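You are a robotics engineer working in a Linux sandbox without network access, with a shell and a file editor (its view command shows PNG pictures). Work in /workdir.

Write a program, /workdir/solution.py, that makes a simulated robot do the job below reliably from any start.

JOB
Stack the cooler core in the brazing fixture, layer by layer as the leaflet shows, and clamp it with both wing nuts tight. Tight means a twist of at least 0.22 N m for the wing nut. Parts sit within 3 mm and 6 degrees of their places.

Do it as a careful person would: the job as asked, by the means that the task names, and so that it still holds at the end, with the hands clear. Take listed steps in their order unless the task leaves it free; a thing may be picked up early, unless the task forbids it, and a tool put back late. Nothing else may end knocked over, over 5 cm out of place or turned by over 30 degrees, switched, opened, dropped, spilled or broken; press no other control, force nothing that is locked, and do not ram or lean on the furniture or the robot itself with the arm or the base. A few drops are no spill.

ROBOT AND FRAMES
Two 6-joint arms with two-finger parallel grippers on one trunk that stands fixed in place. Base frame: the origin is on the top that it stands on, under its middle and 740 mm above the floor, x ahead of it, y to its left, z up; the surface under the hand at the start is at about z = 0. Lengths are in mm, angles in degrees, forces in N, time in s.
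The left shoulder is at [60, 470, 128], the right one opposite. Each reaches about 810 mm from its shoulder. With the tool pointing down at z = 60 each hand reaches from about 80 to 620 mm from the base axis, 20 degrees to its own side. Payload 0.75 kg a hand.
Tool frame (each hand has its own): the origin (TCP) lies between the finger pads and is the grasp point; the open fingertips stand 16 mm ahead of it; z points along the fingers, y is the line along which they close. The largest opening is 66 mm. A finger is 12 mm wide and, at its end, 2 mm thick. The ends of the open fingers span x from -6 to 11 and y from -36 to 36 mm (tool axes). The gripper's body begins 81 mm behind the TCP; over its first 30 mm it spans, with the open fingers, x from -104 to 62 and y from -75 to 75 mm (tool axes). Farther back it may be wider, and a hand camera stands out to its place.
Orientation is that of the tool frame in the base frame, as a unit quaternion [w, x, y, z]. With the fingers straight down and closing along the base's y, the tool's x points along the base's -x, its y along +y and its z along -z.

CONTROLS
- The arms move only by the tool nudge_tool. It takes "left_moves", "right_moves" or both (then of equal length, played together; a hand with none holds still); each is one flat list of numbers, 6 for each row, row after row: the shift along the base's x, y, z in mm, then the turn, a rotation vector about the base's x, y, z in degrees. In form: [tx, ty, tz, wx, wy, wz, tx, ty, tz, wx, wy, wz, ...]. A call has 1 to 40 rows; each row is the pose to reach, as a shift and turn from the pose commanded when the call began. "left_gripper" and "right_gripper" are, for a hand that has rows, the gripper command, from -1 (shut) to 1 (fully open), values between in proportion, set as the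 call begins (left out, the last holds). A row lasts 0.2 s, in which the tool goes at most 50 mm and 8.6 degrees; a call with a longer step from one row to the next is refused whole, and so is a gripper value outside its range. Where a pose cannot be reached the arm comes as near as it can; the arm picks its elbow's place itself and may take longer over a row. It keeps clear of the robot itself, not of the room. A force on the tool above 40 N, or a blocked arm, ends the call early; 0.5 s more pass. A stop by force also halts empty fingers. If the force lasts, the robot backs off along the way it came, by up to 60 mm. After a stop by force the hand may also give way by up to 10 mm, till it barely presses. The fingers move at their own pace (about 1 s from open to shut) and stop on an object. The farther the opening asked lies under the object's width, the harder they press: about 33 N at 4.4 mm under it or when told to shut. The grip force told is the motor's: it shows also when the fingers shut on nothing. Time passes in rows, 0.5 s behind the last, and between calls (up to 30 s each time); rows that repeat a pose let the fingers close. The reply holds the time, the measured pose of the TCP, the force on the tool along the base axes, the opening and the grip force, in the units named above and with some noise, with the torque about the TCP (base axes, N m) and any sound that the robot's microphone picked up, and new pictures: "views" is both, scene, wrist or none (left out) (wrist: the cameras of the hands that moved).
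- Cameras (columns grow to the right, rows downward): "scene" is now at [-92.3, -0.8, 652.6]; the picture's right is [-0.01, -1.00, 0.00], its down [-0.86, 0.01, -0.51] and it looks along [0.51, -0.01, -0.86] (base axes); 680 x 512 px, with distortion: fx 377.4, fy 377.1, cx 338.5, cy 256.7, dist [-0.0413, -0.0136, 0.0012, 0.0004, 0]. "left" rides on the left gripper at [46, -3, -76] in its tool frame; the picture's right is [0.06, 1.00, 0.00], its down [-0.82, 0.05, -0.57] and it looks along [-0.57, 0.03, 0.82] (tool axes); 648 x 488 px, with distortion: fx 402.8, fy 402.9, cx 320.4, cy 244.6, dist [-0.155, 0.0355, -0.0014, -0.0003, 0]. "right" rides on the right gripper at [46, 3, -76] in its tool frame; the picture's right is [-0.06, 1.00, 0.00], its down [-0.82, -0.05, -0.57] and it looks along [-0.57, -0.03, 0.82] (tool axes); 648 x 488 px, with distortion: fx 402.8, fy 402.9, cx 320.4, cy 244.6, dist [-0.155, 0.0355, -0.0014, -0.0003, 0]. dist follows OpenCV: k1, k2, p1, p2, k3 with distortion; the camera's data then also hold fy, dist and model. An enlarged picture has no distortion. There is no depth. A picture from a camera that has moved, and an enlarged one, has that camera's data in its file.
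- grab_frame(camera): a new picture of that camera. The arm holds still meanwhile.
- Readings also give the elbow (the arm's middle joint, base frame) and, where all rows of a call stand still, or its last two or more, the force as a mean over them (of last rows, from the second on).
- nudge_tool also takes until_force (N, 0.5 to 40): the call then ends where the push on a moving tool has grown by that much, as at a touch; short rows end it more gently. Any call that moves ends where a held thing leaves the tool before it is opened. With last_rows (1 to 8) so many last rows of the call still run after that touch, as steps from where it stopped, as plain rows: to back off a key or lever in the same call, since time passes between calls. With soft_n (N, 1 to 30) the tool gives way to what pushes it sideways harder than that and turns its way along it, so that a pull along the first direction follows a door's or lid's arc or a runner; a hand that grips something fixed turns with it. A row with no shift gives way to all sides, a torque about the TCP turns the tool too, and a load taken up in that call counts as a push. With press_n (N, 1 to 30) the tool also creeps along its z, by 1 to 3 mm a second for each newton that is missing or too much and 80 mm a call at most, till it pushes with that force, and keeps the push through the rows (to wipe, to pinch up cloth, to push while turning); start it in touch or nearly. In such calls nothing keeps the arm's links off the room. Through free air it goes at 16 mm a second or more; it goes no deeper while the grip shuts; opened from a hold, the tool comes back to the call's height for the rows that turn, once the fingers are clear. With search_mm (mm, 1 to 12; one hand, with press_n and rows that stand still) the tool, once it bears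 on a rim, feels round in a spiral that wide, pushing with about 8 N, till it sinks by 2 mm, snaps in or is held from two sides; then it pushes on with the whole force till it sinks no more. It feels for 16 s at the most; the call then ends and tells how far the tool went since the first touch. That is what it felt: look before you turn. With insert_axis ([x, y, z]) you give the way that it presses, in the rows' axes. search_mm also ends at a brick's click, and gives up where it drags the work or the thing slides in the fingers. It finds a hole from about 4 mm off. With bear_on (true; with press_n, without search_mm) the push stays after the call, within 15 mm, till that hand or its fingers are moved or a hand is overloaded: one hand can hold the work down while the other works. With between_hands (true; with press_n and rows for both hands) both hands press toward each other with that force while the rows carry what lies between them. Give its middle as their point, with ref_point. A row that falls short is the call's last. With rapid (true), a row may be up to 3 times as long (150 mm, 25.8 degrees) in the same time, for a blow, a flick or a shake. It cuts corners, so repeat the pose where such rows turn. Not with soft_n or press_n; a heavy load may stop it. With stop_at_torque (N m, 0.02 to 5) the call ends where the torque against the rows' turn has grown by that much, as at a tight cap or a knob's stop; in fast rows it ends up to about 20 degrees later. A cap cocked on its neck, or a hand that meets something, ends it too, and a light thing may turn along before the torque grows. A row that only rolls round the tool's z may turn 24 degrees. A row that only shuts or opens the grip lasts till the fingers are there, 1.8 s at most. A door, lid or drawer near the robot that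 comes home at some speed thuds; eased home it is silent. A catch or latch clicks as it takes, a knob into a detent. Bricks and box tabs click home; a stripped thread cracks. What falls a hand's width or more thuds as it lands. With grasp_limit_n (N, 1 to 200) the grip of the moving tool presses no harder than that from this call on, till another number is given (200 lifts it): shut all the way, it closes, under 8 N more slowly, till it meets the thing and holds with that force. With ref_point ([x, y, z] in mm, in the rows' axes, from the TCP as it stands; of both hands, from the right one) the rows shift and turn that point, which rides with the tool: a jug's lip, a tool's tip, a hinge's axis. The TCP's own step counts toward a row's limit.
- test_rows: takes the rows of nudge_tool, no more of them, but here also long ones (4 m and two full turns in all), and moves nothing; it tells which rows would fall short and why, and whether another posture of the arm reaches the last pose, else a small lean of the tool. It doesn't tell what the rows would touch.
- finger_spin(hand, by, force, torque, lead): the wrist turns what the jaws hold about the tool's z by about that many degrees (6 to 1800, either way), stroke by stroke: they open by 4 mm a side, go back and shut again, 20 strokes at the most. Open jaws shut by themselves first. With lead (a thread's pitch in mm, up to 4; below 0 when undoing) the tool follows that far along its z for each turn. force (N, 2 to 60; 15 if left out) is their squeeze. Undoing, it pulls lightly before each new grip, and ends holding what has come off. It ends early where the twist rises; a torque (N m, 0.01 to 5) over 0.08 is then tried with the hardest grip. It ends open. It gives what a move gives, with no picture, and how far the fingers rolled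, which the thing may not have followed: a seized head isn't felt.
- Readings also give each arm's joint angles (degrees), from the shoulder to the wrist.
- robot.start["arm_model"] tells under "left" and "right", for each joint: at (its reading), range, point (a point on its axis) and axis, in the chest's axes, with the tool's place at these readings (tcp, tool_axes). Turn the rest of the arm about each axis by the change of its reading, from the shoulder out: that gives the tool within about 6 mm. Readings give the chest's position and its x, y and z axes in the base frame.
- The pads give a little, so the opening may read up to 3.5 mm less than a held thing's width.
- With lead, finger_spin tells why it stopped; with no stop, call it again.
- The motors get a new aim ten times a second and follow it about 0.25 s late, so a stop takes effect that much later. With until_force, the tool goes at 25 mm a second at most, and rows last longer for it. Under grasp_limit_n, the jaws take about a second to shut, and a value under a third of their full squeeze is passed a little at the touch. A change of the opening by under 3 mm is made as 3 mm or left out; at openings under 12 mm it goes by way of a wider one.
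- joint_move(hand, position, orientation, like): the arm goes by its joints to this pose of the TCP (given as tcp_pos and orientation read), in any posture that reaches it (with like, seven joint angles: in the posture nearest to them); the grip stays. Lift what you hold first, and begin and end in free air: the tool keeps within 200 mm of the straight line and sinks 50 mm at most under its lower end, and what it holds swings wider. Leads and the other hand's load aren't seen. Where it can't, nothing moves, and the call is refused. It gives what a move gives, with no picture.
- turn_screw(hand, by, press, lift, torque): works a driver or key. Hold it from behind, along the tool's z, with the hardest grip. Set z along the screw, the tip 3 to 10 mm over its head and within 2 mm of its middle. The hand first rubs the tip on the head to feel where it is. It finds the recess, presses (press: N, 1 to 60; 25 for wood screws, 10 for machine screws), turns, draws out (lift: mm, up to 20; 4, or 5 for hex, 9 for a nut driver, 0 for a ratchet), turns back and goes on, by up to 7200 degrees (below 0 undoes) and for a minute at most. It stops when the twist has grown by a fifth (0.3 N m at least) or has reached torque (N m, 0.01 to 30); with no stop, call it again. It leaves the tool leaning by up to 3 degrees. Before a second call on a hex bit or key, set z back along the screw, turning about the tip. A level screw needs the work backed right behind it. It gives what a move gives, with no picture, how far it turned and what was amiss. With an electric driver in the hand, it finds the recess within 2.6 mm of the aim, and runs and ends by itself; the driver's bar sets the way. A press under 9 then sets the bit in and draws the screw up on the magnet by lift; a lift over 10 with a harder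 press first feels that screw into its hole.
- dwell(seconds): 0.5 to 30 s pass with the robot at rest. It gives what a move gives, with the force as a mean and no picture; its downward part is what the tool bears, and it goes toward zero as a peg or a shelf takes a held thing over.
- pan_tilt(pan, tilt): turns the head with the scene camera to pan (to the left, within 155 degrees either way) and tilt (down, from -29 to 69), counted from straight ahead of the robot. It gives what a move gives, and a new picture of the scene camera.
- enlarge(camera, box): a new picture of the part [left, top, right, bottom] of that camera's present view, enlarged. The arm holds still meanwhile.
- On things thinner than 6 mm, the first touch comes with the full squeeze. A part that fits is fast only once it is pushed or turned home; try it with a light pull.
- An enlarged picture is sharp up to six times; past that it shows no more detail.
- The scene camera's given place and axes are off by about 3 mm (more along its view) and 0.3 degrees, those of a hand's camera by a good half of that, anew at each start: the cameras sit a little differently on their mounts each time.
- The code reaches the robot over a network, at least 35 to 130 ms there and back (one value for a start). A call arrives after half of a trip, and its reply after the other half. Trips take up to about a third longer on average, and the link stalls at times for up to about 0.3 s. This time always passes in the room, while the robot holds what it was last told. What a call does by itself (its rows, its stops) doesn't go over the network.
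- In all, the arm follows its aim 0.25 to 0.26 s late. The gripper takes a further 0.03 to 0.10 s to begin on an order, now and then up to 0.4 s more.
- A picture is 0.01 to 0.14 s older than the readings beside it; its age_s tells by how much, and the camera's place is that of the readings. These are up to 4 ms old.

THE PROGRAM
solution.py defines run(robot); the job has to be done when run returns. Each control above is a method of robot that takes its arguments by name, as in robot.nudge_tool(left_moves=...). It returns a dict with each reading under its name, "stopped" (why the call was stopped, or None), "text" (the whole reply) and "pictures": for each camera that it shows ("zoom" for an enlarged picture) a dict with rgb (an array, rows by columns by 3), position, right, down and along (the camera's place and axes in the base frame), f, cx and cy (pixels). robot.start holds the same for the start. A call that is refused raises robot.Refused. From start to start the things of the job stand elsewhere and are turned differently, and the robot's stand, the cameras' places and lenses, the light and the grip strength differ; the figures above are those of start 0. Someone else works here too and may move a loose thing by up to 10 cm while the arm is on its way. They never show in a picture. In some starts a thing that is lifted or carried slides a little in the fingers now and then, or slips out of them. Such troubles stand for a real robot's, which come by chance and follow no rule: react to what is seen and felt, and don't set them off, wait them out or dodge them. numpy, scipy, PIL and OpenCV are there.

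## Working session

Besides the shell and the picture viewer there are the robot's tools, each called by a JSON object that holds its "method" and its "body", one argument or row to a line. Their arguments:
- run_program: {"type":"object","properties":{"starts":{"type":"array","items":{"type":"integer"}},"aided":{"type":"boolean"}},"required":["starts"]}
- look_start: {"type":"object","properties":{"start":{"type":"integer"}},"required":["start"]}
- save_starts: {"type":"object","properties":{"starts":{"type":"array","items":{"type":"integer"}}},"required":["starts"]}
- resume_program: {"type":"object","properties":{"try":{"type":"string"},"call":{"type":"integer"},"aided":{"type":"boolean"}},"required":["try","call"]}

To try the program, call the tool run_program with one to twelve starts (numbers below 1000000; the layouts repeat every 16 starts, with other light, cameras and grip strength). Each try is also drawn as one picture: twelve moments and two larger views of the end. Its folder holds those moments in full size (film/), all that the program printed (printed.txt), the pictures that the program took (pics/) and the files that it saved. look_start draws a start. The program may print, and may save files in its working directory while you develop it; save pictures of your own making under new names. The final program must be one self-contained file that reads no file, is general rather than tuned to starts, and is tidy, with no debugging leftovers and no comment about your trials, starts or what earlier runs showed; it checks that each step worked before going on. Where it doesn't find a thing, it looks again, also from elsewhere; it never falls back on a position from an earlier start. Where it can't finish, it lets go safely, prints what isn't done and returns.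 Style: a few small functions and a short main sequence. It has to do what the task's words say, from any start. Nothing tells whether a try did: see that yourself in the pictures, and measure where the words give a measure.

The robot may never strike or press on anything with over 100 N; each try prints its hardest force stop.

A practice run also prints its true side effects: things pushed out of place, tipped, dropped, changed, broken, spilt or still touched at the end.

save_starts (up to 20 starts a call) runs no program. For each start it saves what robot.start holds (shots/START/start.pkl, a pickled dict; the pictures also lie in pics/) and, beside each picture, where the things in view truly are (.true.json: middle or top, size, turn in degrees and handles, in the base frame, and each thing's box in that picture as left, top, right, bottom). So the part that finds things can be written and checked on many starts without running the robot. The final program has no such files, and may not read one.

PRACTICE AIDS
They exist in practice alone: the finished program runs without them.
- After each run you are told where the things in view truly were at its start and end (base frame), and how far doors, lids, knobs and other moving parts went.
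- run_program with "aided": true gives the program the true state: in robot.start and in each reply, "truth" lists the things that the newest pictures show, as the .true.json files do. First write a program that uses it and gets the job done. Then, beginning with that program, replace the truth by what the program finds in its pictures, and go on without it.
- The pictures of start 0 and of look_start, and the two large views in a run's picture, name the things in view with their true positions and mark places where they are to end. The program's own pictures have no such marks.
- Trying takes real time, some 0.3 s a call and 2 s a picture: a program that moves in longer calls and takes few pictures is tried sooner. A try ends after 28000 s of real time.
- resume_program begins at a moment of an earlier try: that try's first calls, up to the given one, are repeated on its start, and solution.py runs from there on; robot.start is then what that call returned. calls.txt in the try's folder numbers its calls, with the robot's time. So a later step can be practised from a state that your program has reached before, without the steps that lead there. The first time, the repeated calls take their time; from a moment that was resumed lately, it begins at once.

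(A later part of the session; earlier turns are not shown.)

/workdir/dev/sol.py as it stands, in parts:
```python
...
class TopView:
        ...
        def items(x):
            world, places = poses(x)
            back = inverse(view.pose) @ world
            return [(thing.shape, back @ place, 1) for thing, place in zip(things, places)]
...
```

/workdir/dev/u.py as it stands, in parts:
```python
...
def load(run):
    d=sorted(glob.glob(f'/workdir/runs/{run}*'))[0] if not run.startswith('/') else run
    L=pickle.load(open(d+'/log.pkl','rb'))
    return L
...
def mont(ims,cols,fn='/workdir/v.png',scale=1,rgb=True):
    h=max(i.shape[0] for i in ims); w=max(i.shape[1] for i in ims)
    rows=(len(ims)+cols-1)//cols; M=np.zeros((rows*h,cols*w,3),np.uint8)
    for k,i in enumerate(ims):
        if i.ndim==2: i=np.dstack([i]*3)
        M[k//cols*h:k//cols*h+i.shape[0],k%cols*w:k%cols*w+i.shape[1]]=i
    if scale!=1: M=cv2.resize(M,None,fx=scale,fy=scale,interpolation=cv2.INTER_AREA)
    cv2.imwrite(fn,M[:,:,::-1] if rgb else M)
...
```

```bash
cd /workdir; cat src/40_survey.py
```

```text
# ---------------------------------------------------------------- the table as the head camera sees it

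MAP_CORNER, MAP_SIZE, MAP_HEIGHT = np.array([-80, -600]), (800, 1240), 5.0
WANTED = {'fixture': 1, 'graphite block': 1, 'thick plate': 2, 'thin sheet': 2, 'wide fin': 2, 'pressure bar': 1,
          'narrow fin': 1, 'long bar': 2, 'short bar': 4, 'wing nut': 2}
ON_RACK = ('thick plate', 'thin sheet')


def cells(points):
    """Indices into a map, which has one cell to the square mm."""
    return tuple(np.clip(points[..., :2] - MAP_CORNER + 0.5, 0, np.subtract(MAP_SIZE, 1)).astype(int).T)


def paint(image, points, value, corner=MAP_CORNER):
    hull = cv2.convexHull(((points[:, 1::-1] - corner[::-1]) * 16).round().astype(np.int32))
    cv2.fillConvexPoly(image, hull, value, cv2.LINE_8, 4)


def grown(image, by):
    return cv2.dilate(image, cv2.getStructuringElement(cv2.MORPH_ELLIPSE, (2 * by + 1,) * 2))


class TopView:
    """The head camera's pictures laid flat on the table, with where they differ from its bare top."""

    def __init__(self, views):
        self.views, self.eye = views, views[0].pose[:3, 3]
        layers = np.array([self.laid_flat(view) for view in views])
        best = np.take_along_axis(layers, layers[..., 3:].argmax(0)[None], 0)[0]
        seen, self.light = best[..., 3] > 0, best[..., :3].mean(2)
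        tint = cv2.GaussianBlur(best[..., :3] / (3 * self.light[..., None] + 3), (0, 0), 0.7)
        bare = np.median(tint[seen], axis=0)
        for _ in range(2):
            plain = seen & (np.abs(tint - bare).sum(2) < 0.05)
            bare = self.smooth(tint * plain[..., None]) / self.smooth(plain)[..., None]
        self.filled = np.where(seen, np.clip((np.abs(tint - bare).sum(2) - 0.035) / 0.04, 0, 1), 1).astype(np.float32)
        self.light /= self.smooth(self.light * plain) / self.smooth(plain)
        wide = cv2.distanceTransform((self.filled > 0.3).astype(np.uint8), cv2.DIST_L2, 5) > 66
        bulky = cv2.distanceTransform(1 - wide.astype(np.uint8), cv2.DIST_L2, 5) < 70
        self.filled[bulky] *= 0.4
        self.unknown = self.filled.copy()

    @staticmethod
    def laid_flat(view):
        plane = inverse(view.pose) @ frame((*MAP_CORNER, MAP_HEIGHT))
        lens = np.c_[np.r_[np.diag(view.focal), [[0, 0]]], np.r_[view.centre, 1]]
        margin = view.margin(np.indices(view.size).T).astype(np.float32)
        return cv2.warpPerspective(np.dstack([view.image, margin]), lens @ plane[:3, [1, 0, 3]], MAP_SIZE[::-1],
                                   flags=cv2.INTER_LINEAR | cv2.WARP_INVERSE_MAP)

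    @staticmethod
    def smooth(image):
        small = cv2.resize(image.astype(np.float32), None, fx=0.05, fy=0.05, interpolation=cv2.INTER_AREA)
        return cv2.resize(cv2.GaussianBlur(small, (0, 0), 3), MAP_SIZE[::-1]) + 1e-6

    def silhouette(self, kind, pose):
        """A thing's image in the map: the window that it lies in, and the masks of all of it and of its top."""
        def image(points):
            rays = apply(pose, points) - self.eye
            return self.eye + rays * (MAP_HEIGHT - self.eye[2]) / rays[:, 2:]
        points = image(SHAPES[kind].points)
        low, high = np.array(cells(points.min(0) - 10)), np.array(cells(points.max(0) + 10)) + 1
        whole, top = np.zeros((2, *(high - low)), np.uint8)
        for body in SHAPES[kind].bodies:
            paint(whole, image(body), 1, MAP_CORNER + low)
            paint(top, image(body[body[:, 2] > 0.4 * body[:, 2].max()]), 1, MAP_CORNER + low)
        return np.s_[low[0]:high[0], low[1]:high[1]], whole, top

    def likeness(self, kind, pose, filled=None):
        """Near 1 where a thing of that kind fills its image and has bare table round it."""
        window, whole, top = self.silhouette(kind, pose)
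        filled = (self.unknown if filled is None else filled)[window]
        inside = min(cv2.mean(filled, part)[0] for part in (top, top & grown(1 - top, 4)))
        return inside - cv2.mean(filled, grown(whole, 6) - grown(whole, 1))[0]

    def merit(self, kind, pose):
        """The likeness, less a fine for a wrong tone: the graphite is darker than the table, the plates lighter."""
        window, _, top = self.silhouette(kind, pose)
        lighter = np.median(self.light[window][top > 0]) - 0.95
        wrong = lighter if kind == 'graphite block' else -lighter if kind in ON_RACK else 0
        return self.likeness(kind, pose) - np.clip(wrong, 0, 0.3)

    def explain(self, thing):
        window, whole, _ = self.silhouette(thing.kind, thing.pose)
        self.unknown[window][grown(whole, 3) > 0] = 0

    def proposals(self, kind):
        """The places (x, y, yaw) where a box of that kind's size fits best."""
        length, width = np.array(SIZES[kind][:2]) // 4 * 2 + 1
        small = cv2.resize(self.unknown, None, fx=0.5, fy=0.5, interpolation=cv2.INTER_AREA)
        found = []
        for yaw in range(0, 180, 5):
            turn = cv2.getRotationMatrix2D(np.divide(small.shape[::-1], 2), -yaw, 1)
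            turn[:, 2] += 370 - np.divide(small.shape[::-1], 2)
            turned = cv2.warpAffine(small, turn, (740, 740), borderValue=1)
            box, near, far = (cv2.boxFilter(turned, -1, (int(width + rim), int(length + rim)), normalize=False)
                              for rim in (0, 2, 10))
            merit = box / (length * width) - (far - near) / (8 * (length + width + 12))
            for i, j in np.argwhere((merit > 0.3) & (merit == cv2.dilate(merit, np.ones((9, 9))))):
                place = cv2.invertAffineTransform(turn) @ (j, i, 1)
                found.append((merit[i, j], *(2 * place[::-1] + MAP_CORNER + 0.5), yaw))
        best = []
        for _, *place in sorted(found, reverse=True):
            if len(best) < 14 and all(np.hypot(*np.subtract(place, other)[:2]) > 25 for other in best):
                best.append(place)
        return best

    def settle(self, kind, place):
        """The pose near a place at which a thing of that kind fits its image best."""
        def pose(x):
            return flat(x[0], x[1], RACK_TOP * (kind in ON_RACK), x[2])

        def unlike(x):
            return -self.likeness(kind, pose(x), self.filled)
        if kind == 'wing nut':
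            place = min((np.add(place, (*shift, turn)) for shift in product((-6, 0, 6), repeat=2)
                         for turn in range(0, 180, 20)), key=unlike)
        simplex = np.vstack([np.zeros(3), np.diag([4, 4, 300 / SIZES[kind][0]])]) + place
        options = {'initial_simplex': simplex, 'xatol': 0.3, 'fatol': 0.01}
        return pose(minimize(unlike, place, method='Nelder-Mead', options=options).x)

    def tallest_unknown(self):
        """For each place, how tall something unexplained may stand there and still fit the picture."""
        there = cv2.morphologyEx((self.unknown > 0.3).astype(np.uint8), cv2.MORPH_OPEN, np.ones((7, 7)))
        solid, heights = there, there * np.float32(15)
        for height in range(15, 200, 10):
            scale = (self.eye[2] - MAP_HEIGHT) / (self.eye[2] - height)
            stretch = np.c_[np.eye(2) * scale, (self.eye[:2] - MAP_CORNER)[::-1] * (1 - scale)]
            solid = solid & cv2.warpAffine(there, stretch, MAP_SIZE[::-1], borderValue=1,
                                           flags=cv2.INTER_NEAREST | cv2.WARP_INVERSE_MAP)
            heights += solid * np.float32(10)
        return heights


def missing(things):
    """The kinds of which there are too few, each as often as it lacks."""
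    return [kind for kind, count in WANTED.items() for _ in range(count - sum(t.kind == kind for t in things))]


def take_stock(top, things):
    """Keeps the things that still lie where they did, and finds those that are missing."""
    things = [t for t in things if t.stacked or t.kind == 'fixture' or top.likeness(t.kind, t.pose) > 0.6]
    for thing in things:
        top.explain(thing)
    for group in (SIZES.keys() - {'short bar', 'wing nut'}, {'short bar', 'wing nut'}):
        found = [Thing(kind, top.settle(kind, place))
                 for kind in sorted(group & set(missing(things))) for place in top.proposals(kind)]
        while found := [t for t in found if t.kind in missing(things) and top.merit(t.kind, t.pose) > 0.45]:
            best = max(found, key=lambda t: top.merit(t.kind, t.pose))
            found.remove(best)
            if top.merit(best.kind, best.pose) + sharpen(top.views, best) > 1.25:
                things.append(best)
                top.explain(best)
    return things


def head_shots(views, things, poses):
    """The views that show one of the things, each with its scene; poses(x) gives the map's and the things'."""
    def scene(view):
        def items(x):
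            world, places = poses(x)
            back = inverse(view.pose) @ world
            return [(thing.shape, back @ place, 1) for thing, place in zip(things, places)]
        return items
    middles = np.array([thing.pose[:3, 3] for thing in things])
    return [(view, scene(view)) for view in views
            if view.margin(view.pixels(apply(inverse(view.pose), middles))).max() > -40]


def sharpen(views, thing):
    """Shifts and turns a thing on its support till its edges fit; gives the share of them that was found."""
    def pose(x):
        return thing.pose @ flat(x[0], x[1], 0, x[2])
    shots = head_shots(views, [thing], lambda x: (np.eye(4), [pose(x)]))
    if not shots:
        return 0
    fit = Fit(shots, spread(2, 2, 3), reaches=(3, 2, 2))
    thing.pose = pose(fit.x)
    return fit.quality()


class Head:
    """The scene camera. It keeps one aim, so that all its pictures share one error."""

    TILES = [(left, top, left + 240, top + 181) for top in (108, 282) for left in (10, 220, 430)]

    def __init__(self, robot):
        self.robot, self.correction = robot, np.eye(4)
        self.whole = View(robot.pan_tilt(pan=0, tilt=58)['pictures']['scene'])

    def enlarged(self, box):
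        view = View(self.robot.enlarge(camera='scene', box=[int(edge) for edge in box])['pictures']['zoom'])
        view.pose = self.correction @ view.pose
        return view

    def tiles(self):
        return [self.enlarged(box) for box in self.TILES]

    def close_up(self, points):
        pixels = self.whole.pixels(apply(inverse(self.correction @ self.whole.pose), points))
        half = self.whole.size * max((np.ptp(pixels, axis=0) / self.whole.size).max() + 0.02, 1 / 6) / 2
        middle = np.clip((pixels.min(0) + pixels.max(0)) / 2, half, self.whole.size - half)
        return self.enlarged([*(middle - half), *(middle + half)])

    def level(self, views, things):
        """Corrects the camera's height and lean, and the views', so that the big things have their known sizes."""
        things = [thing for thing in things if 'fin' not in thing.kind and thing.size[0] > 100]
        eye = views[0].pose[:3, 3]

        def poses(x):
            error = frame(eye) @ frame((0, 0, x[0]), (x[1], x[2], 0)) @ frame(-eye)
            places = []
            for thing, (dx, dy, dz, turn) in zip(things, x[3:].reshape(-1, 4)):
                seen, ray = apply(error, thing.pose[:3, 3]), error[:3, :3] @ (thing.pose[:3, 3] - eye)
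                middle = seen + ray * (thing.pose[2, 3] + dz - seen[2]) / ray[2]
                places.append(flat(*(middle + (dx, dy, 0)), yaw_of(thing.pose) + turn))
            return inverse(error), places
        prior = spread(6, 0.4, 0.4, *[(2, 2, 3 if thing.kind in ON_RACK else 0.1, 2) for thing in things])
        self.correction = inverse(poses(Fit(head_shots(views, things, poses), prior).x)[0])
        for view in views:
            view.pose = self.correction @ view.pose

    def sort_plates(self, top, things):
        """Tells the thick plates from the thin sheets by the side faces that a close-up shows."""
        plates, choices = [t for t in things if t.kind in ON_RACK and not t.stacked], []
        for plate in plates:
            view = self.close_up(apply(plate.pose, plate.shape.points))
            place = (*plate.pose[:2, 3], yaw_of(plate.pose))
            thick, thin = (Thing(kind, top.settle(kind, place)) for kind in ON_RACK)
            choices.append((sharpen([view], thin) - sharpen([view], thick), thick, thin))
        kinds = sorted(plate.kind for plate in plates)
        for kind, k in zip(kinds, np.argsort([choice[0] for choice in choices])):
            plates[k].kind, plates[k].pose = kind, choices[k][1 + ON_RACK.index(kind)].pose
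```

```bash
cd /workdir; cat src/50_arm.py; cat dev/dbg.py dev/x1.py dev/build.py
```

```text
# ---------------------------------------------------------------- the arms

DOWN = frame(turn=(0, 180, 0))
JOINTS = [0, 1, 3, 4, 5, 6]
WAIST, SHOULDER, ELBOW, ROLL, PITCH, SPIN = range(6)
FULL_GAP = 66.0
SCATTER = np.array([0.06, 0.12, 0.08, 0.08, 0.08, 0.08])


def pointing_down(x, y, z, yaw=0, lean=0):
    return flat(x, y, z, yaw) @ DOWN @ frame(turn=(0, lean, 0))


class Chain:
    """An arm's links, as its model tells them."""

    def __init__(self, model, chest):
        self.zero, self.limits, self.axes = (np.array(model[key])[JOINTS] for key in ('at', 'range', 'axis'))
        self.axes /= np.linalg.norm(self.axes, axis=1, keepdims=True)
        self.pivots = np.array(model['point'])[JOINTS] + chest
        self.tool = from_axes(model['tool_axes'], np.add(model['tcp'], chest))

    def motion(self, joints):
        """The tool's pose, and its shift and turn along the base's axes for a degree of each joint."""
        pose, axes, pivots = np.eye(4), [], []
        for axis, pivot, angle in zip(self.axes, self.pivots, joints - self.zero):
            axes.append(pose[:3, :3] @ axis)
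            pivots.append(apply(pose, pivot))
            link = frame(turn=axis * angle)
            link[:3, 3] = pivot - link[:3, :3] @ pivot
            pose = pose @ link
        pose = pose @ self.tool
        return pose, np.c_[np.radians(np.cross(axes, pose[:3, 3] - pivots)), axes].T

    def pose(self, joints):
        return self.motion(joints)[0]

    def solve(self, pose, joints=None):
        """The joints for a pose, next to the given ones or else with the elbow up; None if out of reach."""
        if joints is None:
            bearing = pose[:3, 3] - self.pivots[WAIST]
            joints = np.array([np.degrees(np.arctan2(bearing[1], bearing[0])) * self.axes[WAIST, 2], 10, 80, 0, 80, 0])
            start = self.pose(joints)
            joints[SPIN] = step_between(start, pose)[5] * np.sign(self.axes[SPIN] @ self.tool[:3, 2])
        for _ in range(25):
            now, slopes = self.motion(joints)
            step = np.linalg.solve(slopes.T @ slopes + 1e-4 * np.eye(6), slopes.T @ row_between(now, pose))
            joints = joints + step * min(1, 25 / (np.abs(step).max() + 1e-9))
            if np.abs(step).max() < 1e-3:
                return joints
        return None


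class Arm:
    """One arm with its gripper and camera. Its poses are the true ones, in the head camera's map.

    The errors of its readings are six joint offsets, a shift of its foot and six of the camera's mount.
    A joint rests anywhere between two lags behind its aim, and moves only once the aim has passed one.
    """

    def __init__(self, robot, hand):
        self.robot, self.hand, self.side = robot, hand, 1 if hand == 'left' else -1
        self.chain = Chain(robot.start['arm_model'][hand], robot.start['chest position'])
        self.errors, self.doubt = np.zeros(15), spread(1.5, 1.5, 1.5, 2.5, 2.5, 2, [3] * 3, [1.5] * 3, [0.2] * 3)
        self.lags = np.array([(-0.14, 0.14), (0.15, 1.9), (0, 0.65), (-0.15, 0.15), (-0.3, 0.2), (-0.2, 0.2)])
        self.held, self.grip = None, None
        self.read(robot.start)
        self.aim = self.joints
        self.mount = inverse(self.chain.tool) @ View(robot.start['pictures'][hand]).pose

    def read(self, reply):
        self.reply, self.gap = reply, reply[f'{self.hand}_finger_gap']
        told = frame(reply[f'{self.hand}_tcp_pos'])
        told[:3, :3] = Rotation.from_quat(np.roll(reply[f'{self.hand}_orientation'], -1)).as_matrix()
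        joints = np.array(reply[f'{self.hand}_joint angles'])[JOINTS]
        pose, slopes = self.chain.motion(joints)
        self.joints = joints + np.linalg.solve(slopes.T @ slopes + np.eye(6), slopes.T @ row_between(pose, told))

    def pose_at(self, joints, errors=None):
        errors = self.errors if errors is None else errors
        return frame(errors[6:9]) @ self.chain.pose(joints + errors[:6])

    @property
    def pose(self):
        return self.pose_at(self.joints)

    def joints_for(self, pose, near=None):
        """The readings at which the tool truly has that pose; None if it can't, with room to spare."""
        joints = self.chain.solve(frame(-self.errors[6:9]) @ pose, None if near is None else near + self.errors[:6])
        if joints is None:
            return None
        joints -= self.errors[:6]
        if near is None:
            joints[SPIN] = (joints[SPIN] + 180) % 360 - 180
        room = np.minimum(joints - self.chain.limits[:, 0], self.chain.limits[:, 1] - joints)
        return joints if (room > (6 if near is None else 1)).all() else None

    def need(self, pose, near=None):
        joints = self.joints_for(pose, near)
        if joints is None:
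            raise Trouble(f'the {self.hand} arm does not reach {pose[:3, 3].round()}')
        return joints

    # ------------------------------------------------------------ moving

    def send(self, aims, **options):
        """Plays a list of joint aims, one row each. Gives why the robot stopped, or None."""
        for first in range(0, len(aims), 20):
            start, part = self.chain.pose(self.aim), aims[first:first + 20]
            rows = np.concatenate([row_between(start, self.chain.pose(aim)) for aim in part])
            self.read(self.robot.nudge_tool(**{f'{self.hand}_moves': rows.tolist()}, **options))
            self.aim = part[-1]
            if stopped := self.reply['stopped']:
                self.jump(self.joints)
                return stopped
        return None

    def jump(self, joints):
        """Goes by the joints to an aim that is told outright, so that the aim is known again."""
        pose = self.chain.pose(joints)
        self.read(self.robot.joint_move(
            hand=self.hand, position=pose[:3, 3].tolist(), like=np.insert(joints, 2, 0).tolist(),
            orientation=np.roll(Rotation.from_matrix(pose[:3, :3]).as_quat(), 1).tolist()))
        self.aim = joints

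    def follow(self, path, free=True, **options):
        """Leads the joints along a path of readings with their lags taken up, then slackens the aim against creep.

        Where the tool moves freely, what is left of the way tells how the lags have changed.
        """
        turns = np.diff(np.vstack([self.joints, path]), axis=0)
        moving = np.abs(turns).sum(0) > 0.04
        edge = np.arange(6), (turns[-2:].sum(0) < 0).astype(int)
        slack = self.lags.mean(1)
        lag, taut = self.joints - self.aim, np.where(moving, self.lags[edge], slack)
        shares = np.minimum(np.arange(1, len(path) + 1) / np.ceil(len(path) / 3), 1)
        aims = [joints - lag - (taut - lag) * share for joints, share in zip(path, shares)]
        if stopped := self.send(aims + [aims[-1]] * 3 + [path[-1] - slack] * free, **options):
            raise Trouble(f'the {self.hand} arm was stopped: {stopped}')
        if free:
            left = np.clip(self.joints - path[-1], -1, 1) * moving
            self.lags += 0.25 * left[:, None]
            self.lags[edge] += 0.35 * left

    def line(self, goal, pace):
        """The joints along a straight line to a pose, eased at both ends, with rows of up to pace mm."""
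        start, row = self.pose, row_between(self.pose, goal)
        count = int(np.ceil(1.57 * max(np.linalg.norm(row[:3]) / pace, np.linalg.norm(row[3:]) / 7)))
        path = [self.joints]
        for share in eased(count):
            pose = frame(turn=row[3:] * share) @ start
            pose[:3, 3] = start[:3, 3] + row[:3] * share
            path.append(self.need(pose, path[-1]))
        return path[1:]

    def glide(self, goal, pace=25, **options):
        self.follow(self.line(goal, pace), **options)

    def swing(self, start, end):
        """The joints on the way between two postures, never lower than the line between the tool's heights."""
        ends = self.pose_at(start), self.pose_at(end)
        poses = [self.pose_at(start + (end - start) * share) for share in np.linspace(0, 1, 9)]
        rows = np.array([row_between(a, b) for a, b in zip(poses, poses[1:])])
        size = max(np.linalg.norm(rows[:, :3], axis=1).max() / 40, np.linalg.norm(rows[:, 3:], axis=1).max() / 7)
        path = []
        for share in eased(int(np.ceil(1.57 * 8 * size))):
            joints = start + (end - start) * share
            pose = self.pose_at(joints)
            lack = ends[0][2, 3] * (1 - share) + ends[1][2, 3] * share - pose[2, 3]
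            higher = self.joints_for(raised(pose, lack), joints) if lack > 0.1 else None
            path.append(joints if higher is None else higher)
        return path

    def travel(self, goal, **options):
        self.follow(self.swing(self.joints, self.need(goal)), **options)

    def trim(self, goal, within=0.5, rounds=5):
        """Nudges those joints that bring the fingertips nearest to their goal in spite of their scatter."""
        weights = np.array([1, 1, 0.5, 0.6, 0.6, 1])
        for _ in range(rounds):
            error = row_between(self.pose @ frame(TIP), goal @ frame(TIP)) * weights
            if np.linalg.norm(error) < within:
                break
            slopes = self.chain.motion(self.joints + self.errors[:6])[1]
            slopes[:3] += np.radians(np.cross(slopes[3:].T, self.pose[:3, :3] @ TIP)).T
            slopes *= weights[:, None]
            steps = [np.linalg.lstsq(slopes * moving, error, rcond=None)[0] for moving in product((0, 1), repeat=6)]
            step = min(steps[1:], key=lambda step: np.sum((slopes @ step - error) ** 2)
                       + np.sum((slopes * SCATTER * (np.abs(step) > 1e-6)) ** 2))
            self.follow([self.joints + step])

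    def reach(self, goal, pace=25, **options):
        self.glide(goal, pace, **options)
        self.trim(goal)

    def set_gap(self, gap, **options):
        self.send([self.aim] * 2, **self.jaws(gap), **options)

    def jaws(self, gap):
        return {f'{self.hand}_gripper': float(np.clip(2 * gap / FULL_GAP - 1, -1, 1))}

    def park(self):
        self.travel(pointing_down(230, 520 * self.side, 260))

    # ------------------------------------------------------------ seeing

    def camera(self, errors=None):
        """The hand camera's pose in the tool's frame."""
        errors = self.errors if errors is None else errors
        return frame(errors[9:12], errors[12:]) @ self.mount

    def picture(self):
        """A picture from the hand with the fingers masked; the readings are renewed from its place."""
        view = View(self.robot.grab_frame(camera=self.hand)['pictures'][self.hand])
        self.joints = self.chain.solve(view.pose @ inverse(self.mount), self.joints)
        for body in on_jaws(FINGER, self.gap) + on_jaws(KNUCKLE, self.gap):
            view.cover(apply(inverse(self.camera()), body), 5)
        view.pose = self.pose @ self.camera()
        return view

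    def find_mount(self, picture):
        """Measures how the camera sits on the gripper from where the fingertips show."""
        fingers = Shape(*on_jaws(FINGER, self.gap))

        def scene(x):
            return [(fingers, inverse(self.camera(np.r_[np.zeros(9), x])), 1)]
        view, prior = View(picture), self.doubt[9:, 9:]
        view.open[250:] = 0
        fit = Fit([(view, scene)], prior, search(view, scene, prior, (8, 5, 3)))
        if fit.quality() > 0.5:
            self.errors[9:], self.doubt[9:, 9:] = fit.x, fit.covariance + spread([0.15] * 3, [0.02] * 3)
        return fit.quality() > 0.5

    def take_bearings(self, things):
        """Compares a picture with the map and corrects the errors by it. Tells whether they matched."""
        view = self.picture()
        back = inverse(view.pose)
        slopes = np.array([step_between(view.pose, self.pose_at(self.joints, errors) @ self.camera(errors)) / 0.01
                           for errors in self.errors + np.eye(15) / 100]).T
        prior = slopes @ self.doubt @ slopes.T + spread([0.4] * 3, [0.08] * 3)
        marks = [(t.shape, back @ t.pose, 0 if 'fin' in t.kind else 1) for t in things]

        def scene(x):
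            undo = inverse(frame(x[:3], x[3:]))
            return [(shape, undo @ pose, weight) for shape, pose, weight in marks]
        fit = Fit([(view, scene)], prior, search(view, scene, prior))
        if fit.quality() > 0.6:
            gain = self.doubt @ slopes.T @ np.linalg.inv(prior)
            self.errors = self.errors + gain @ fit.x
            self.doubt = self.doubt - gain @ (prior - fit.covariance) @ gain.T
        return fit.quality() > 0.6


def eased(count):
    """Shares of a way, from just past 0 to 1, that begin and end slowly."""
    return (1 - np.cos(np.linspace(0, np.pi, max(count, 1) + 1)[1:])) / 2

import pickle as _pk, time as _tm, traceback as _tb
np.set_printoptions(precision=2,suppress=True,linewidth=200)
_LOG=[]; _N=[0]
def _strip(r):
    r=dict(r)
    if 'pictures' in r: r['pictures']={c:{k:(cv2.imencode('.png',v)[1] if k=='rgb' else v) for k,v in p.items()} for c,p in r['pictures'].items()}
    return r
class _Rec:
    def __init__(s,robot): s.r=robot; s.start=robot.start; s.Refused=robot.Refused; _LOG.append(('start',{},_strip(robot.start),{}))
    def __getattr__(s,n):
        def f(**k):
            try: r=getattr(s.r,n)(**k)
            except s.Refused as e: _LOG.append((n,k,{'refused':str(e)},{})); raise
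            _LOG.append((n,k,_strip(r),{})); return r
        return f
def _draw(view,scene,x,spacing=6):
    im=view.image.copy(); im=np.clip(255*(im/255)**.7,0,255); im[view.open==0]*=(1,.8,.8); im=im.astype(np.uint8)
    p,n,_,o=expected_edges(view,scene,x,spacing)
    if len(p):
        e,c=view.nearest_edges(p,n,2)
        for u,ee,cc in zip(p,e,c): cv2.circle(im,tuple(np.round(u*16).astype(int)),11,(0,255,0) if abs(ee)<1.2 and cc>.4 else (255,0,0),-1,cv2.LINE_AA,4)
    return im
_fit0=Fit.__init__
def _fit(self,shots,prior,*a,**k):
    _fit0(self,shots,prior,*a,**k)
    import sys; who=sys._getframe(1).f_code.co_name
    if who in('sharpen','level'): return
    _N[0]+=1
    print('  fit %d @%d %s q %s x'%(_N[0],len(_LOG)-1,who,' '.join('%.2f/%d'%(self.quality(i),(self.owner==i).sum()) for i in sorted(set(self.owner))[:3]) if who!='take_bearings' else '%.2f/%d'%(self.quality(),len(self.owner))),self.x)
    if not globals().get('_QUIET'): cv2.imwrite('fit%03d.jpg'%_N[0],np.hstack([cv2.resize(_draw(v,s,self.x),(648,488)) for v,s in shots])[:,:,::-1])
Fit.__init__=_fit
def _wrap(fn):
    def run(robot):
        t=_tm.time()
        try: fn(_Rec(robot))
        except Exception: print(_tb.format_exc())
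        finally: _pk.dump(_LOG,open('log.pkl','wb')); print('calls',len(_LOG),'real %.0f s'%(_tm.time()-t))
    return run
def _exp(robot):
    arms=[Arm(robot,h) for h in ('left','right')]
    for arm in arms:
        arm.find_mount(robot.start['pictures'][arm.hand])
        arm.jump(arm.need(pointing_down(230,520*arm.side,260)))
    head=Head(robot); views=head.tiles(); head.level(views,take_stock(TopView(views),[])); top=TopView(views); things=take_stock(top,[]); print('missing',missing(things))
    head.sort_plates(top,things); print([t.kind[:5] for t in sorted(things,key=lambda t:t.pose[0,3]) if t.kind in ON_RACK])
    F=[t for t in things if t.kind=='fixture'][0]; print('fixture',F.pose[:3,3],yaw_of(F.pose)); fx,fy=F.pose[:2,3]
    _pk.dump([(t.kind,t.pose) for t in things],open('things.pkl','wb'))
    for arm in arms:
        s=arm.side
        for x,y,z,yaw,lean in [(fx,fy+s*130,230,-90*s,0),(fx+140,s*200,200,0,0),(fx+30,s*330,180,-90*s,-15),(fx,fy+s*50,150,-90*s,10),(fx+120,s*170,160,-150*s,0),(fx+200,s*300,160,-40*s,15)]:
            g=pointing_down(x,y,z,yaw,lean)
            if arm.joints_for(g) is None: print('no',g[:3,3]); continue
            arm.travel(g); arm.take_bearings(things)
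        print(arm.hand,arm.errors,'\n',np.sqrt(np.diag(arm.doubt)))
        g=pointing_down(fx-120,s*130,130); arm.travel(g)
        for z in (120,90,70,60,90,130):
            g=pointing_down(fx-120,s*130,z); arm.glide(g); e0=row_between(g,arm.pose); n=len(_LOG); arm.trim(g); print(z,e0,row_between(g,arm.pose),len(_LOG)-n)
        print(arm.lags.T)
        arm.park()
run=_wrap(_exp)
import glob,sys
src=''.join(open(f).read() for f in sorted(glob.glob('/workdir/src/*.py')))
open('/workdir/dev/sol.py','w').write(src)
if len(sys.argv)>1:
    extra=''.join('\n\n'+open('/workdir/dev/'+n+'.py').read() for n in sys.argv[1:] if n!='final')
    open('/workdir/solution.py','w').write(src.rstrip()+'\n'+extra)
print(src.count('\n'),'lines')
```

View /workdir/start0/pics/000_scene.png

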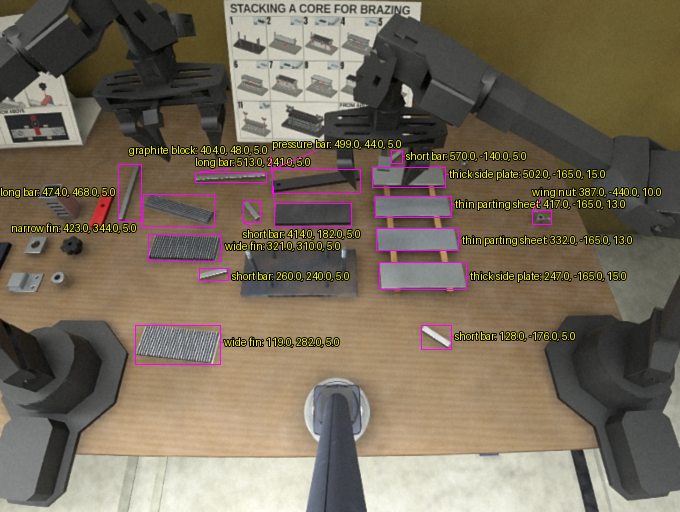

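```bash
cd /workdir; ls runs/007_start0 runs/007_start0/pics runs/002_start0/pics | head -100; cat dev/u.py dev/d.py; cat runs/008_start21/printed.txt | head -60
```

```text
runs/002_start0/pics:
000_left.json
000_left.png
000_right.json
000_right.png
000_scene.json
000_scene.png
001_left.json
001_left.png
001_right.json
001_right.png
001_scene.json
001_scene.png
002_scene.json
002_scene.png
003_zoom.json
003_zoom.png
004_zoom.json
004_zoom.png
005_zoom.json
005_zoom.png
006_zoom.json
006_zoom.png
007_zoom.json
007_zoom.png
008_scene.json
008_scene.png
009_zoom.json
009_zoom.png
010_scene.json
010_scene.png
011_scene.json
011_scene.png

runs/007_start0:
calls.txt
film
film.png
log.pkl
pics
printed.txt
solution.py

runs/007_start0/pics:
000_left.json
000_left.png
000_right.json
000_right.png
000_scene.json
000_scene.png
006_left.json
006_left.png
009_left.json
009_left.png
013_left.json
013_left.png
016_left.json
016_left.png
019_left.json
019_left.png
023_left.json
023_left.png
028_scene.json
028_scene.png
029_zoom.json
029_zoom.png
031_scene.json
031_scene.png
032_zoom.json
032_zoom.png
034_scene.json
034_scene.png
037_left.json
037_left.png
042_left.json
042_left.png
047_left.json
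047_left.png
051_left.json
051_left.png
056_left.json
056_left.png
061_left.json
061_left.png
066_left.json
066_left.png
072_right.json
072_right.png
073_zoom.json
073_zoom.png
078_right.json
078_right.png
079_zoom.json
079_zoom.png
083_right.json
083_right.png
084_zoom.json
084_zoom.png
089_right.json
089_right.png
import numpy as np, cv2, pickle, glob, sys
from scipy.spatial.transform import Rotation as Rot
np.set_printoptions(precision=2,suppress=True,linewidth=200)
def load(run):
    d=sorted(glob.glob(f'/workdir/runs/{run}*'))[0] if not run.startswith('/') else run
    L=pickle.load(open(d+'/log.pkl','rb'))
    return L
def pic(p):
    p=dict(p); p['rgb']=cv2.imdecode(p['rgb'],cv2.IMREAD_COLOR); return p
def mont(ims,cols,fn='/workdir/v.png',scale=1,rgb=True):
    h=max(i.shape[0] for i in ims); w=max(i.shape[1] for i in ims)
    rows=(len(ims)+cols-1)//cols; M=np.zeros((rows*h,cols*w,3),np.uint8)
    for k,i in enumerate(ims):
        if i.ndim==2: i=np.dstack([i]*3)
        M[k//cols*h:k//cols*h+i.shape[0],k%cols*w:k%cols*w+i.shape[1]]=i
    if scale!=1: M=cv2.resize(M,None,fx=scale,fy=scale,interpolation=cv2.INTER_AREA)
    cv2.imwrite(fn,M[:,:,::-1] if rgb else M)
def plot(panels,fn='/workdir/v.png',W=1200,H=200):
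    M=np.full((H*len(panels),W,3),255,np.uint8); cols=[(200,0,0),(0,120,255),(0,160,0),(160,0,160),(0,0,0)]
    for k,ys in enumerate(panels):
        lo=min(np.min(y) for y in ys); hi=max(np.max(y) for y in ys)+1e-9
        for y,c in zip(ys,cols):
            P=np.c_[60+np.arange(len(y))*(W-70)/max(1,len(y)-1),k*H+H-12-(np.array(y)-lo)/(hi-lo)*(H-24)].astype(np.int32)
            cv2.polylines(M,[P],False,c,1,cv2.LINE_AA)
            for p in P: cv2.circle(M,tuple(p),2,c,-1)
        cv2.putText(M,'%.2f'%hi,(0,k*H+16),0,.45,(0,0,0)); cv2.putText(M,'%.2f'%lo,(0,k*H+H-8),0,.45,(0,0,0)); cv2.line(M,(0,k*H),(W,k*H),(0,0,0))
    cv2.imwrite(fn,M)
import numpy as np, cv2, pickle, glob, sys, time
from u import load,pic,mont,plot
from sol import *
import sol
def draw(view,scene,x,scale=1,spacing=5,box=None):
    im=view.image.copy(); im[view.open==0]*=(1,.7,.7); im=np.clip(im*min(2.0,max(1,110/im.mean())),0,255).astype(np.uint8)
    im=cv2.resize(im,None,fx=scale,fy=scale,interpolation=cv2.INTER_CUBIC)
    p,n,_,o=expected_edges(view,scene,x,spacing)
    if len(p):
        e,c=view.nearest_edges(p,n,2)
        for u,ee,cc in zip(p,e,c): cv2.circle(im,tuple(np.round(((u+.5)*scale-.5)*16).astype(int)),11,(0,255,0) if abs(ee)<1.2 and cc>.4 else (255,0,0),-1,cv2.LINE_AA,4)
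    if box is not None: im=im[int(box[1]*scale):int(box[3]*scale),int(box[0]*scale):int(box[2]*scale)]
    return im
def tiles(i):
    L=load('00%d_start%d'%(4 if i<8 else 5,i))
    return [View(pic(r['pictures']['zoom'])) for n,k,r,c in L if n=='enlarge'],[r['truth'] for n,k,r,c in L if n=='pan_tilt'][0]
NAMES={'thick side plate':'thick plate','thin parting sheet':'thin sheet'}
def true_things(tr):
    out=[]
    for t in tr:
        k=NAMES.get(t['name'],t['name'])
        if k in SIZES: out.append(Thing(k,flat(*t['centre'][:2],t['foot_top_z'][0],t['yaw']+(90 if k=='short bar' else 0))))
    return out
class Fake:
    def __init__(s,L): s.start=dict(L[0][2]); s.start['pictures']={k:pic(v) for k,v in s.start['pictures'].items()}
def trace(L,hand):
    """(index, name, time, aim, joints, reply, kwargs) for each move of a hand"""
    a=Arm(Fake(L),hand); cmd=a.chain.pose(a.joints); out=[]; aim=a.joints
    for i,(n,k,r,_) in enumerate(L):
        if 'refused' in r or hand+'_tcp_pos' not in r: continue
        if n=='joint_move' and k['hand']==hand: cmd=frame(k['position']); cmd[:3,:3]=Rotation.from_quat(np.roll(k['orientation'],-1)).as_matrix()
        elif hand+'_moves' in k:
            row=np.array(k[hand+'_moves'][-6:]); c=frame(turn=row[3:])@cmd; c[:3,3]=cmd[:3,3]+row[:3]; cmd=c
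        elif n!='dwell': continue
        a.read(r); aim=a.chain.solve(cmd,a.joints); out.append((i,n,r['time'],aim,a.joints,r,k))
    return out
  fit 1 @0 find_mount q 0.85/162 x [-2.02 -0.86  0.83 -0.01  0.03  0.02]
  fit 2 @1 find_mount q 0.87/164 x [-0.59 -1.4  -0.53 -0.01  0.01  0.05]
missing []
['thick', 'thin ', 'thin ', 'thick']
fixture [257.35 -30.35   0.  ] 89.91332794286902
  fit 3 @16 take_bearings q 0.93/746 x [-1.85  2.34  1.25  0.72  0.1   2.69]
  fit 4 @19 take_bearings q 0.90/212 x [ 0.71  0.59  0.81 -0.03  0.09  0.04]
  fit 5 @22 take_bearings q 0.92/675 x [-0.65 -0.04 -0.42 -0.16  0.09  0.04]
  fit 6 @24 take_bearings q 0.91/593 x [ 1.04  0.28  0.09 -0.01 -0.05 -0.05]
  fit 7 @26 take_bearings q 0.95/282 x [-0.04  0.34  0.02 -0.1  -0.    0.04]
  fit 8 @29 take_bearings q 0.96/183 x [ 0.06  0.66  0.23 -0.05  0.05  0.02]
left [ 0.81  0.55 -0.55 -1.65  0.05 -1.51 -1.55  0.7   0.89 -2.11 -0.91  0.8  -0.13 -0.06 -0.03] 
 [0.11 0.14 0.3  0.07 0.29 0.16 0.86 0.63 1.66 0.16 0.17 0.35 0.08 0.08 0.1 ]
120 [-0.66 -0.86  1.07 -0.33 -0.11 -0.  ] [ 0.06 -0.33  0.73 -0.91  0.39  0.02] 5
90 [ 0.15 -0.2   2.06 -0.31 -0.11 -0.15] [ 0.04 -0.14  0.58 -0.32 -0.41  0.16] 5
70 [ 0.28  0.   -0.75  0.25  0.04  0.05] [-0.07 -0.11  1.28 -0.76 -0.1   0.07] 5
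60 [ 0.26 -0.5   0.82 -0.07 -0.01 -0.4 ] [-0.07 -0.1   0.3  -0.7   0.07 -0.22] 5
90 [ 1.63 -0.49 -0.43 -0.2  -0.28 -0.09] [-0.68  0.58 -0.21 -0.64 -0.28  0.11] 5
130 [-0.07 -1.05  0.26  0.06  0.16  0.37] [ 0.03 -0.36  0.99 -0.52 -0.   -0.26] 5
[[-0.25  0.06 -0.21 -0.08 -0.15 -0.25]
 [ 0.13  1.86  0.69 -0.02  0.24  0.21]]
  fit 9 @71 take_bearings q 0.95/559 x [ 3.43 -2.59 -2.21  0.8  -1.22  2.41]
  fit 10 @73 take_bearings q 0.95/420 x [-0.38  0.68  0.98 -0.18  0.02  0.02]
  fit 11 @76 take_bearings q 0.95/657 x [ 1.06 -0.2   0.69 -0.02  0.06  0.11]
  fit 12 @78 take_bearings q 0.84/470 x [ 0.52  0.51  0.61 -0.01 -0.09 -0.04]
  fit 13 @80 take_bearings q 0.93/566 x [-0.18  0.16  0.25 -0.04 -0.   -0.02]
  fit 14 @83 take_bearings q 0.91/418 x [-0.11  0.32 -0.05  0.03  0.01  0.07]
right [-0.05  0.07  0.08 -0.21  0.87  2.68 -0.85 -0.66  0.39 -0.71 -1.38 -0.56 -0.1  -0.16  0.02] 
 [0.12 0.15 0.28 0.08 0.27 0.16 0.75 0.68 1.55 0.16 0.17 0.34 0.08 0.08 0.09]
120 [-0.75  0.46  2.23  0.44 -0.37 -0.04] [ 0.61  0.26  0.78 -0.34  0.18 -0.03] 5
90 [-0.12  0.89  0.68  0.2   0.04  0.11] [ 0.01  1.17  0.45  0.52 -0.62  0.11] 5
70 [ 1.21 -1.25  0.81 -0.07  0.33  0.14] [-0.05 -0.25 -0.02  0.34 -0.12 -0.32] 5
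60 [-1.25 -1.16  0.41 -0.27  0.01 -0.07] [-0.28  0.22 -0.34  0.63 -0.29 -0.22] 5
90 [ 0.29  2.07 -0.73  0.28 -0.2  -0.26] [-0.04  0.2   0.32 -0.84  0.68 -0.18] 5
130 [-1.34 -0.12 -1.23 -0.14 -0.1   0.19] [ 0.33  0.57  0.06  0.05 -0.13 -0.05] 5
[[ 0.05  0.19 -0.23 -0.19 -0.59  0.21]
 [ 0.47  2.    0.72 -0.03  0.34  0.37]]
calls 123 real 105 s
```

```bash
cd /workdir/dev; python3 -c "
from u import *
ims=[cv2.imread('/workdir/runs/002_start0/pics/%03d_zoom.png'%i) for i in (3,4,5,6,7,9)]
print([i.shape for i in ims])
mont(ims,3,rgb=False,scale=0.8)
"
```

```text
[(513, 680, 3), (513, 680, 3), (513, 680, 3), (513, 680, 3), (513, 680, 3), (513, 680, 3)]
```

View /workdir/v.png

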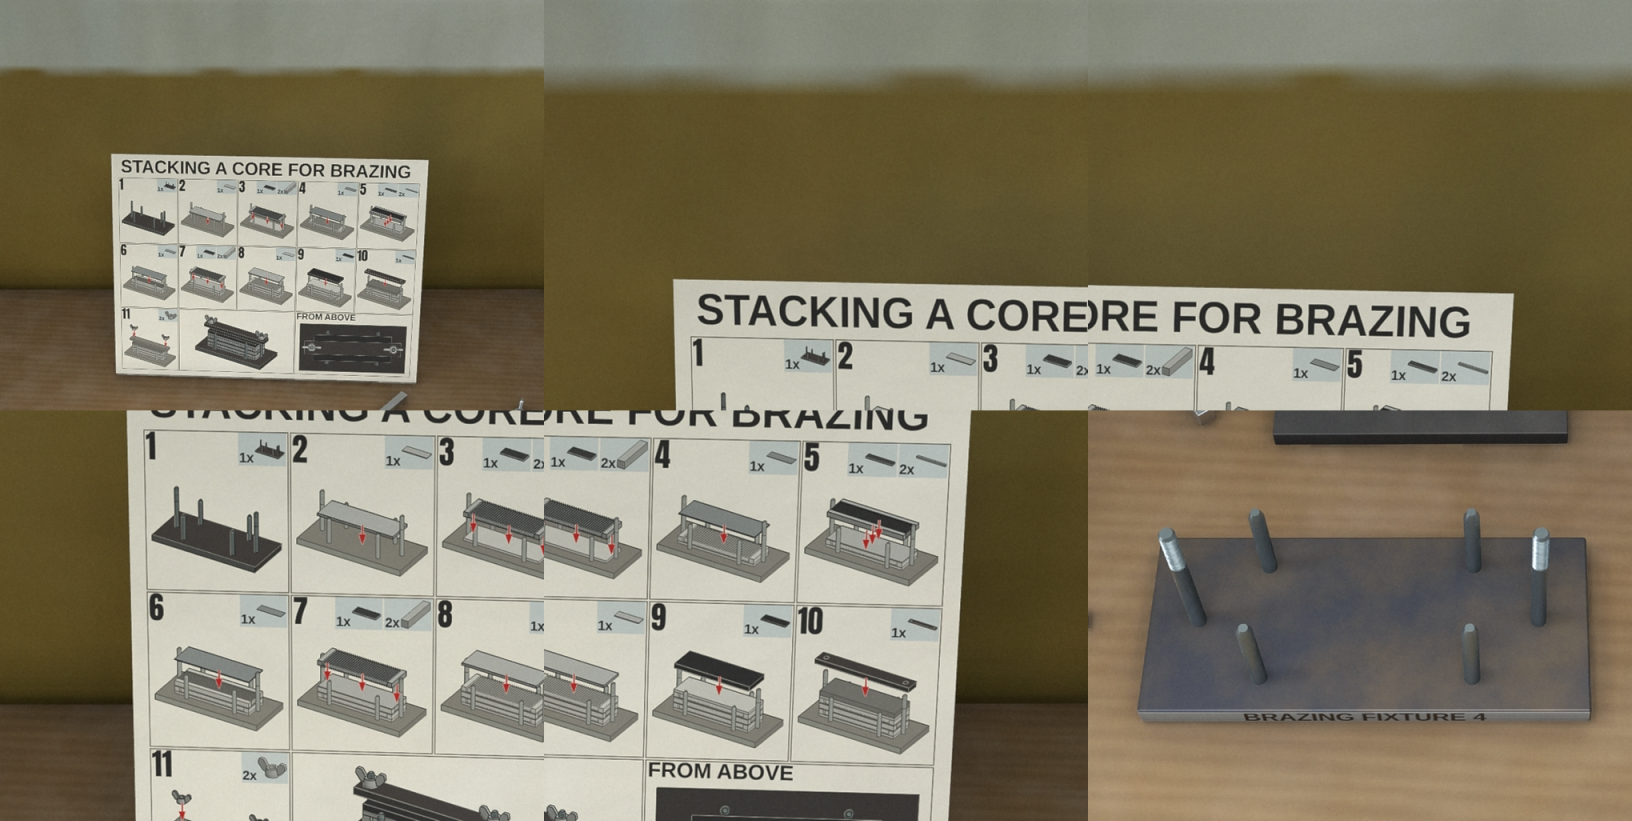

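```bash
cd /workdir/dev; python3 -c "
from u import *
ims=[cv2.imread('/workdir/runs/007_start0/pics/%03d_left.png'%i) for i in (37,42,47,51,56,61)]
ims=[np.clip(255*(i/255)**.7,0,255).astype(np.uint8) for i in ims]
mont(ims,3,rgb=False,scale=0.9)
L=load('007')
print({k:(v if k!='pictures' else 0) for k,v in L[0][2]['arm_model']['left'].items()})
"
```

```text
{'at': [49.32, 2.59, 0.0, 73.02, -0.02, 104.97, 49.3], 'range': [[-175.0, 175.0], [-104.0, 70.0], [0.0, 0.0], [2.0, 178.0], [-175.0, 175.0], [-105.0, 126.0], [-175.0, 175.0]], 'point': [[60.0, 470.0, -48.0], [60.0, 470.0, 0.0], [60.0, 470.0, 0.0], [107.6, 414.6, 297.0], [233.9, 267.7, 346.7], [297.0, 194.2, 371.6], [296.3, 195.1, 266.8]], 'axis': [[0.0, 0.0, -1.0], [0.7584, 0.6518, 0.0], [0.0, 0.0, 0.0], [0.7584, 0.6518, 0.0], [-0.6313, 0.7346, -0.2485], [0.7583, 0.6519, 0.0004], [0.0064, -0.008, 0.9999]], 'slides': [False, False, False, False, False, False, False], 'tcp': [295.8, 195.8, 171.8], 'tool_axes': [[-1.0, -0.0006, 0.0056], [-0.0005, 1.0, 0.008], [-0.0056, 0.008, -1.0]]}
```

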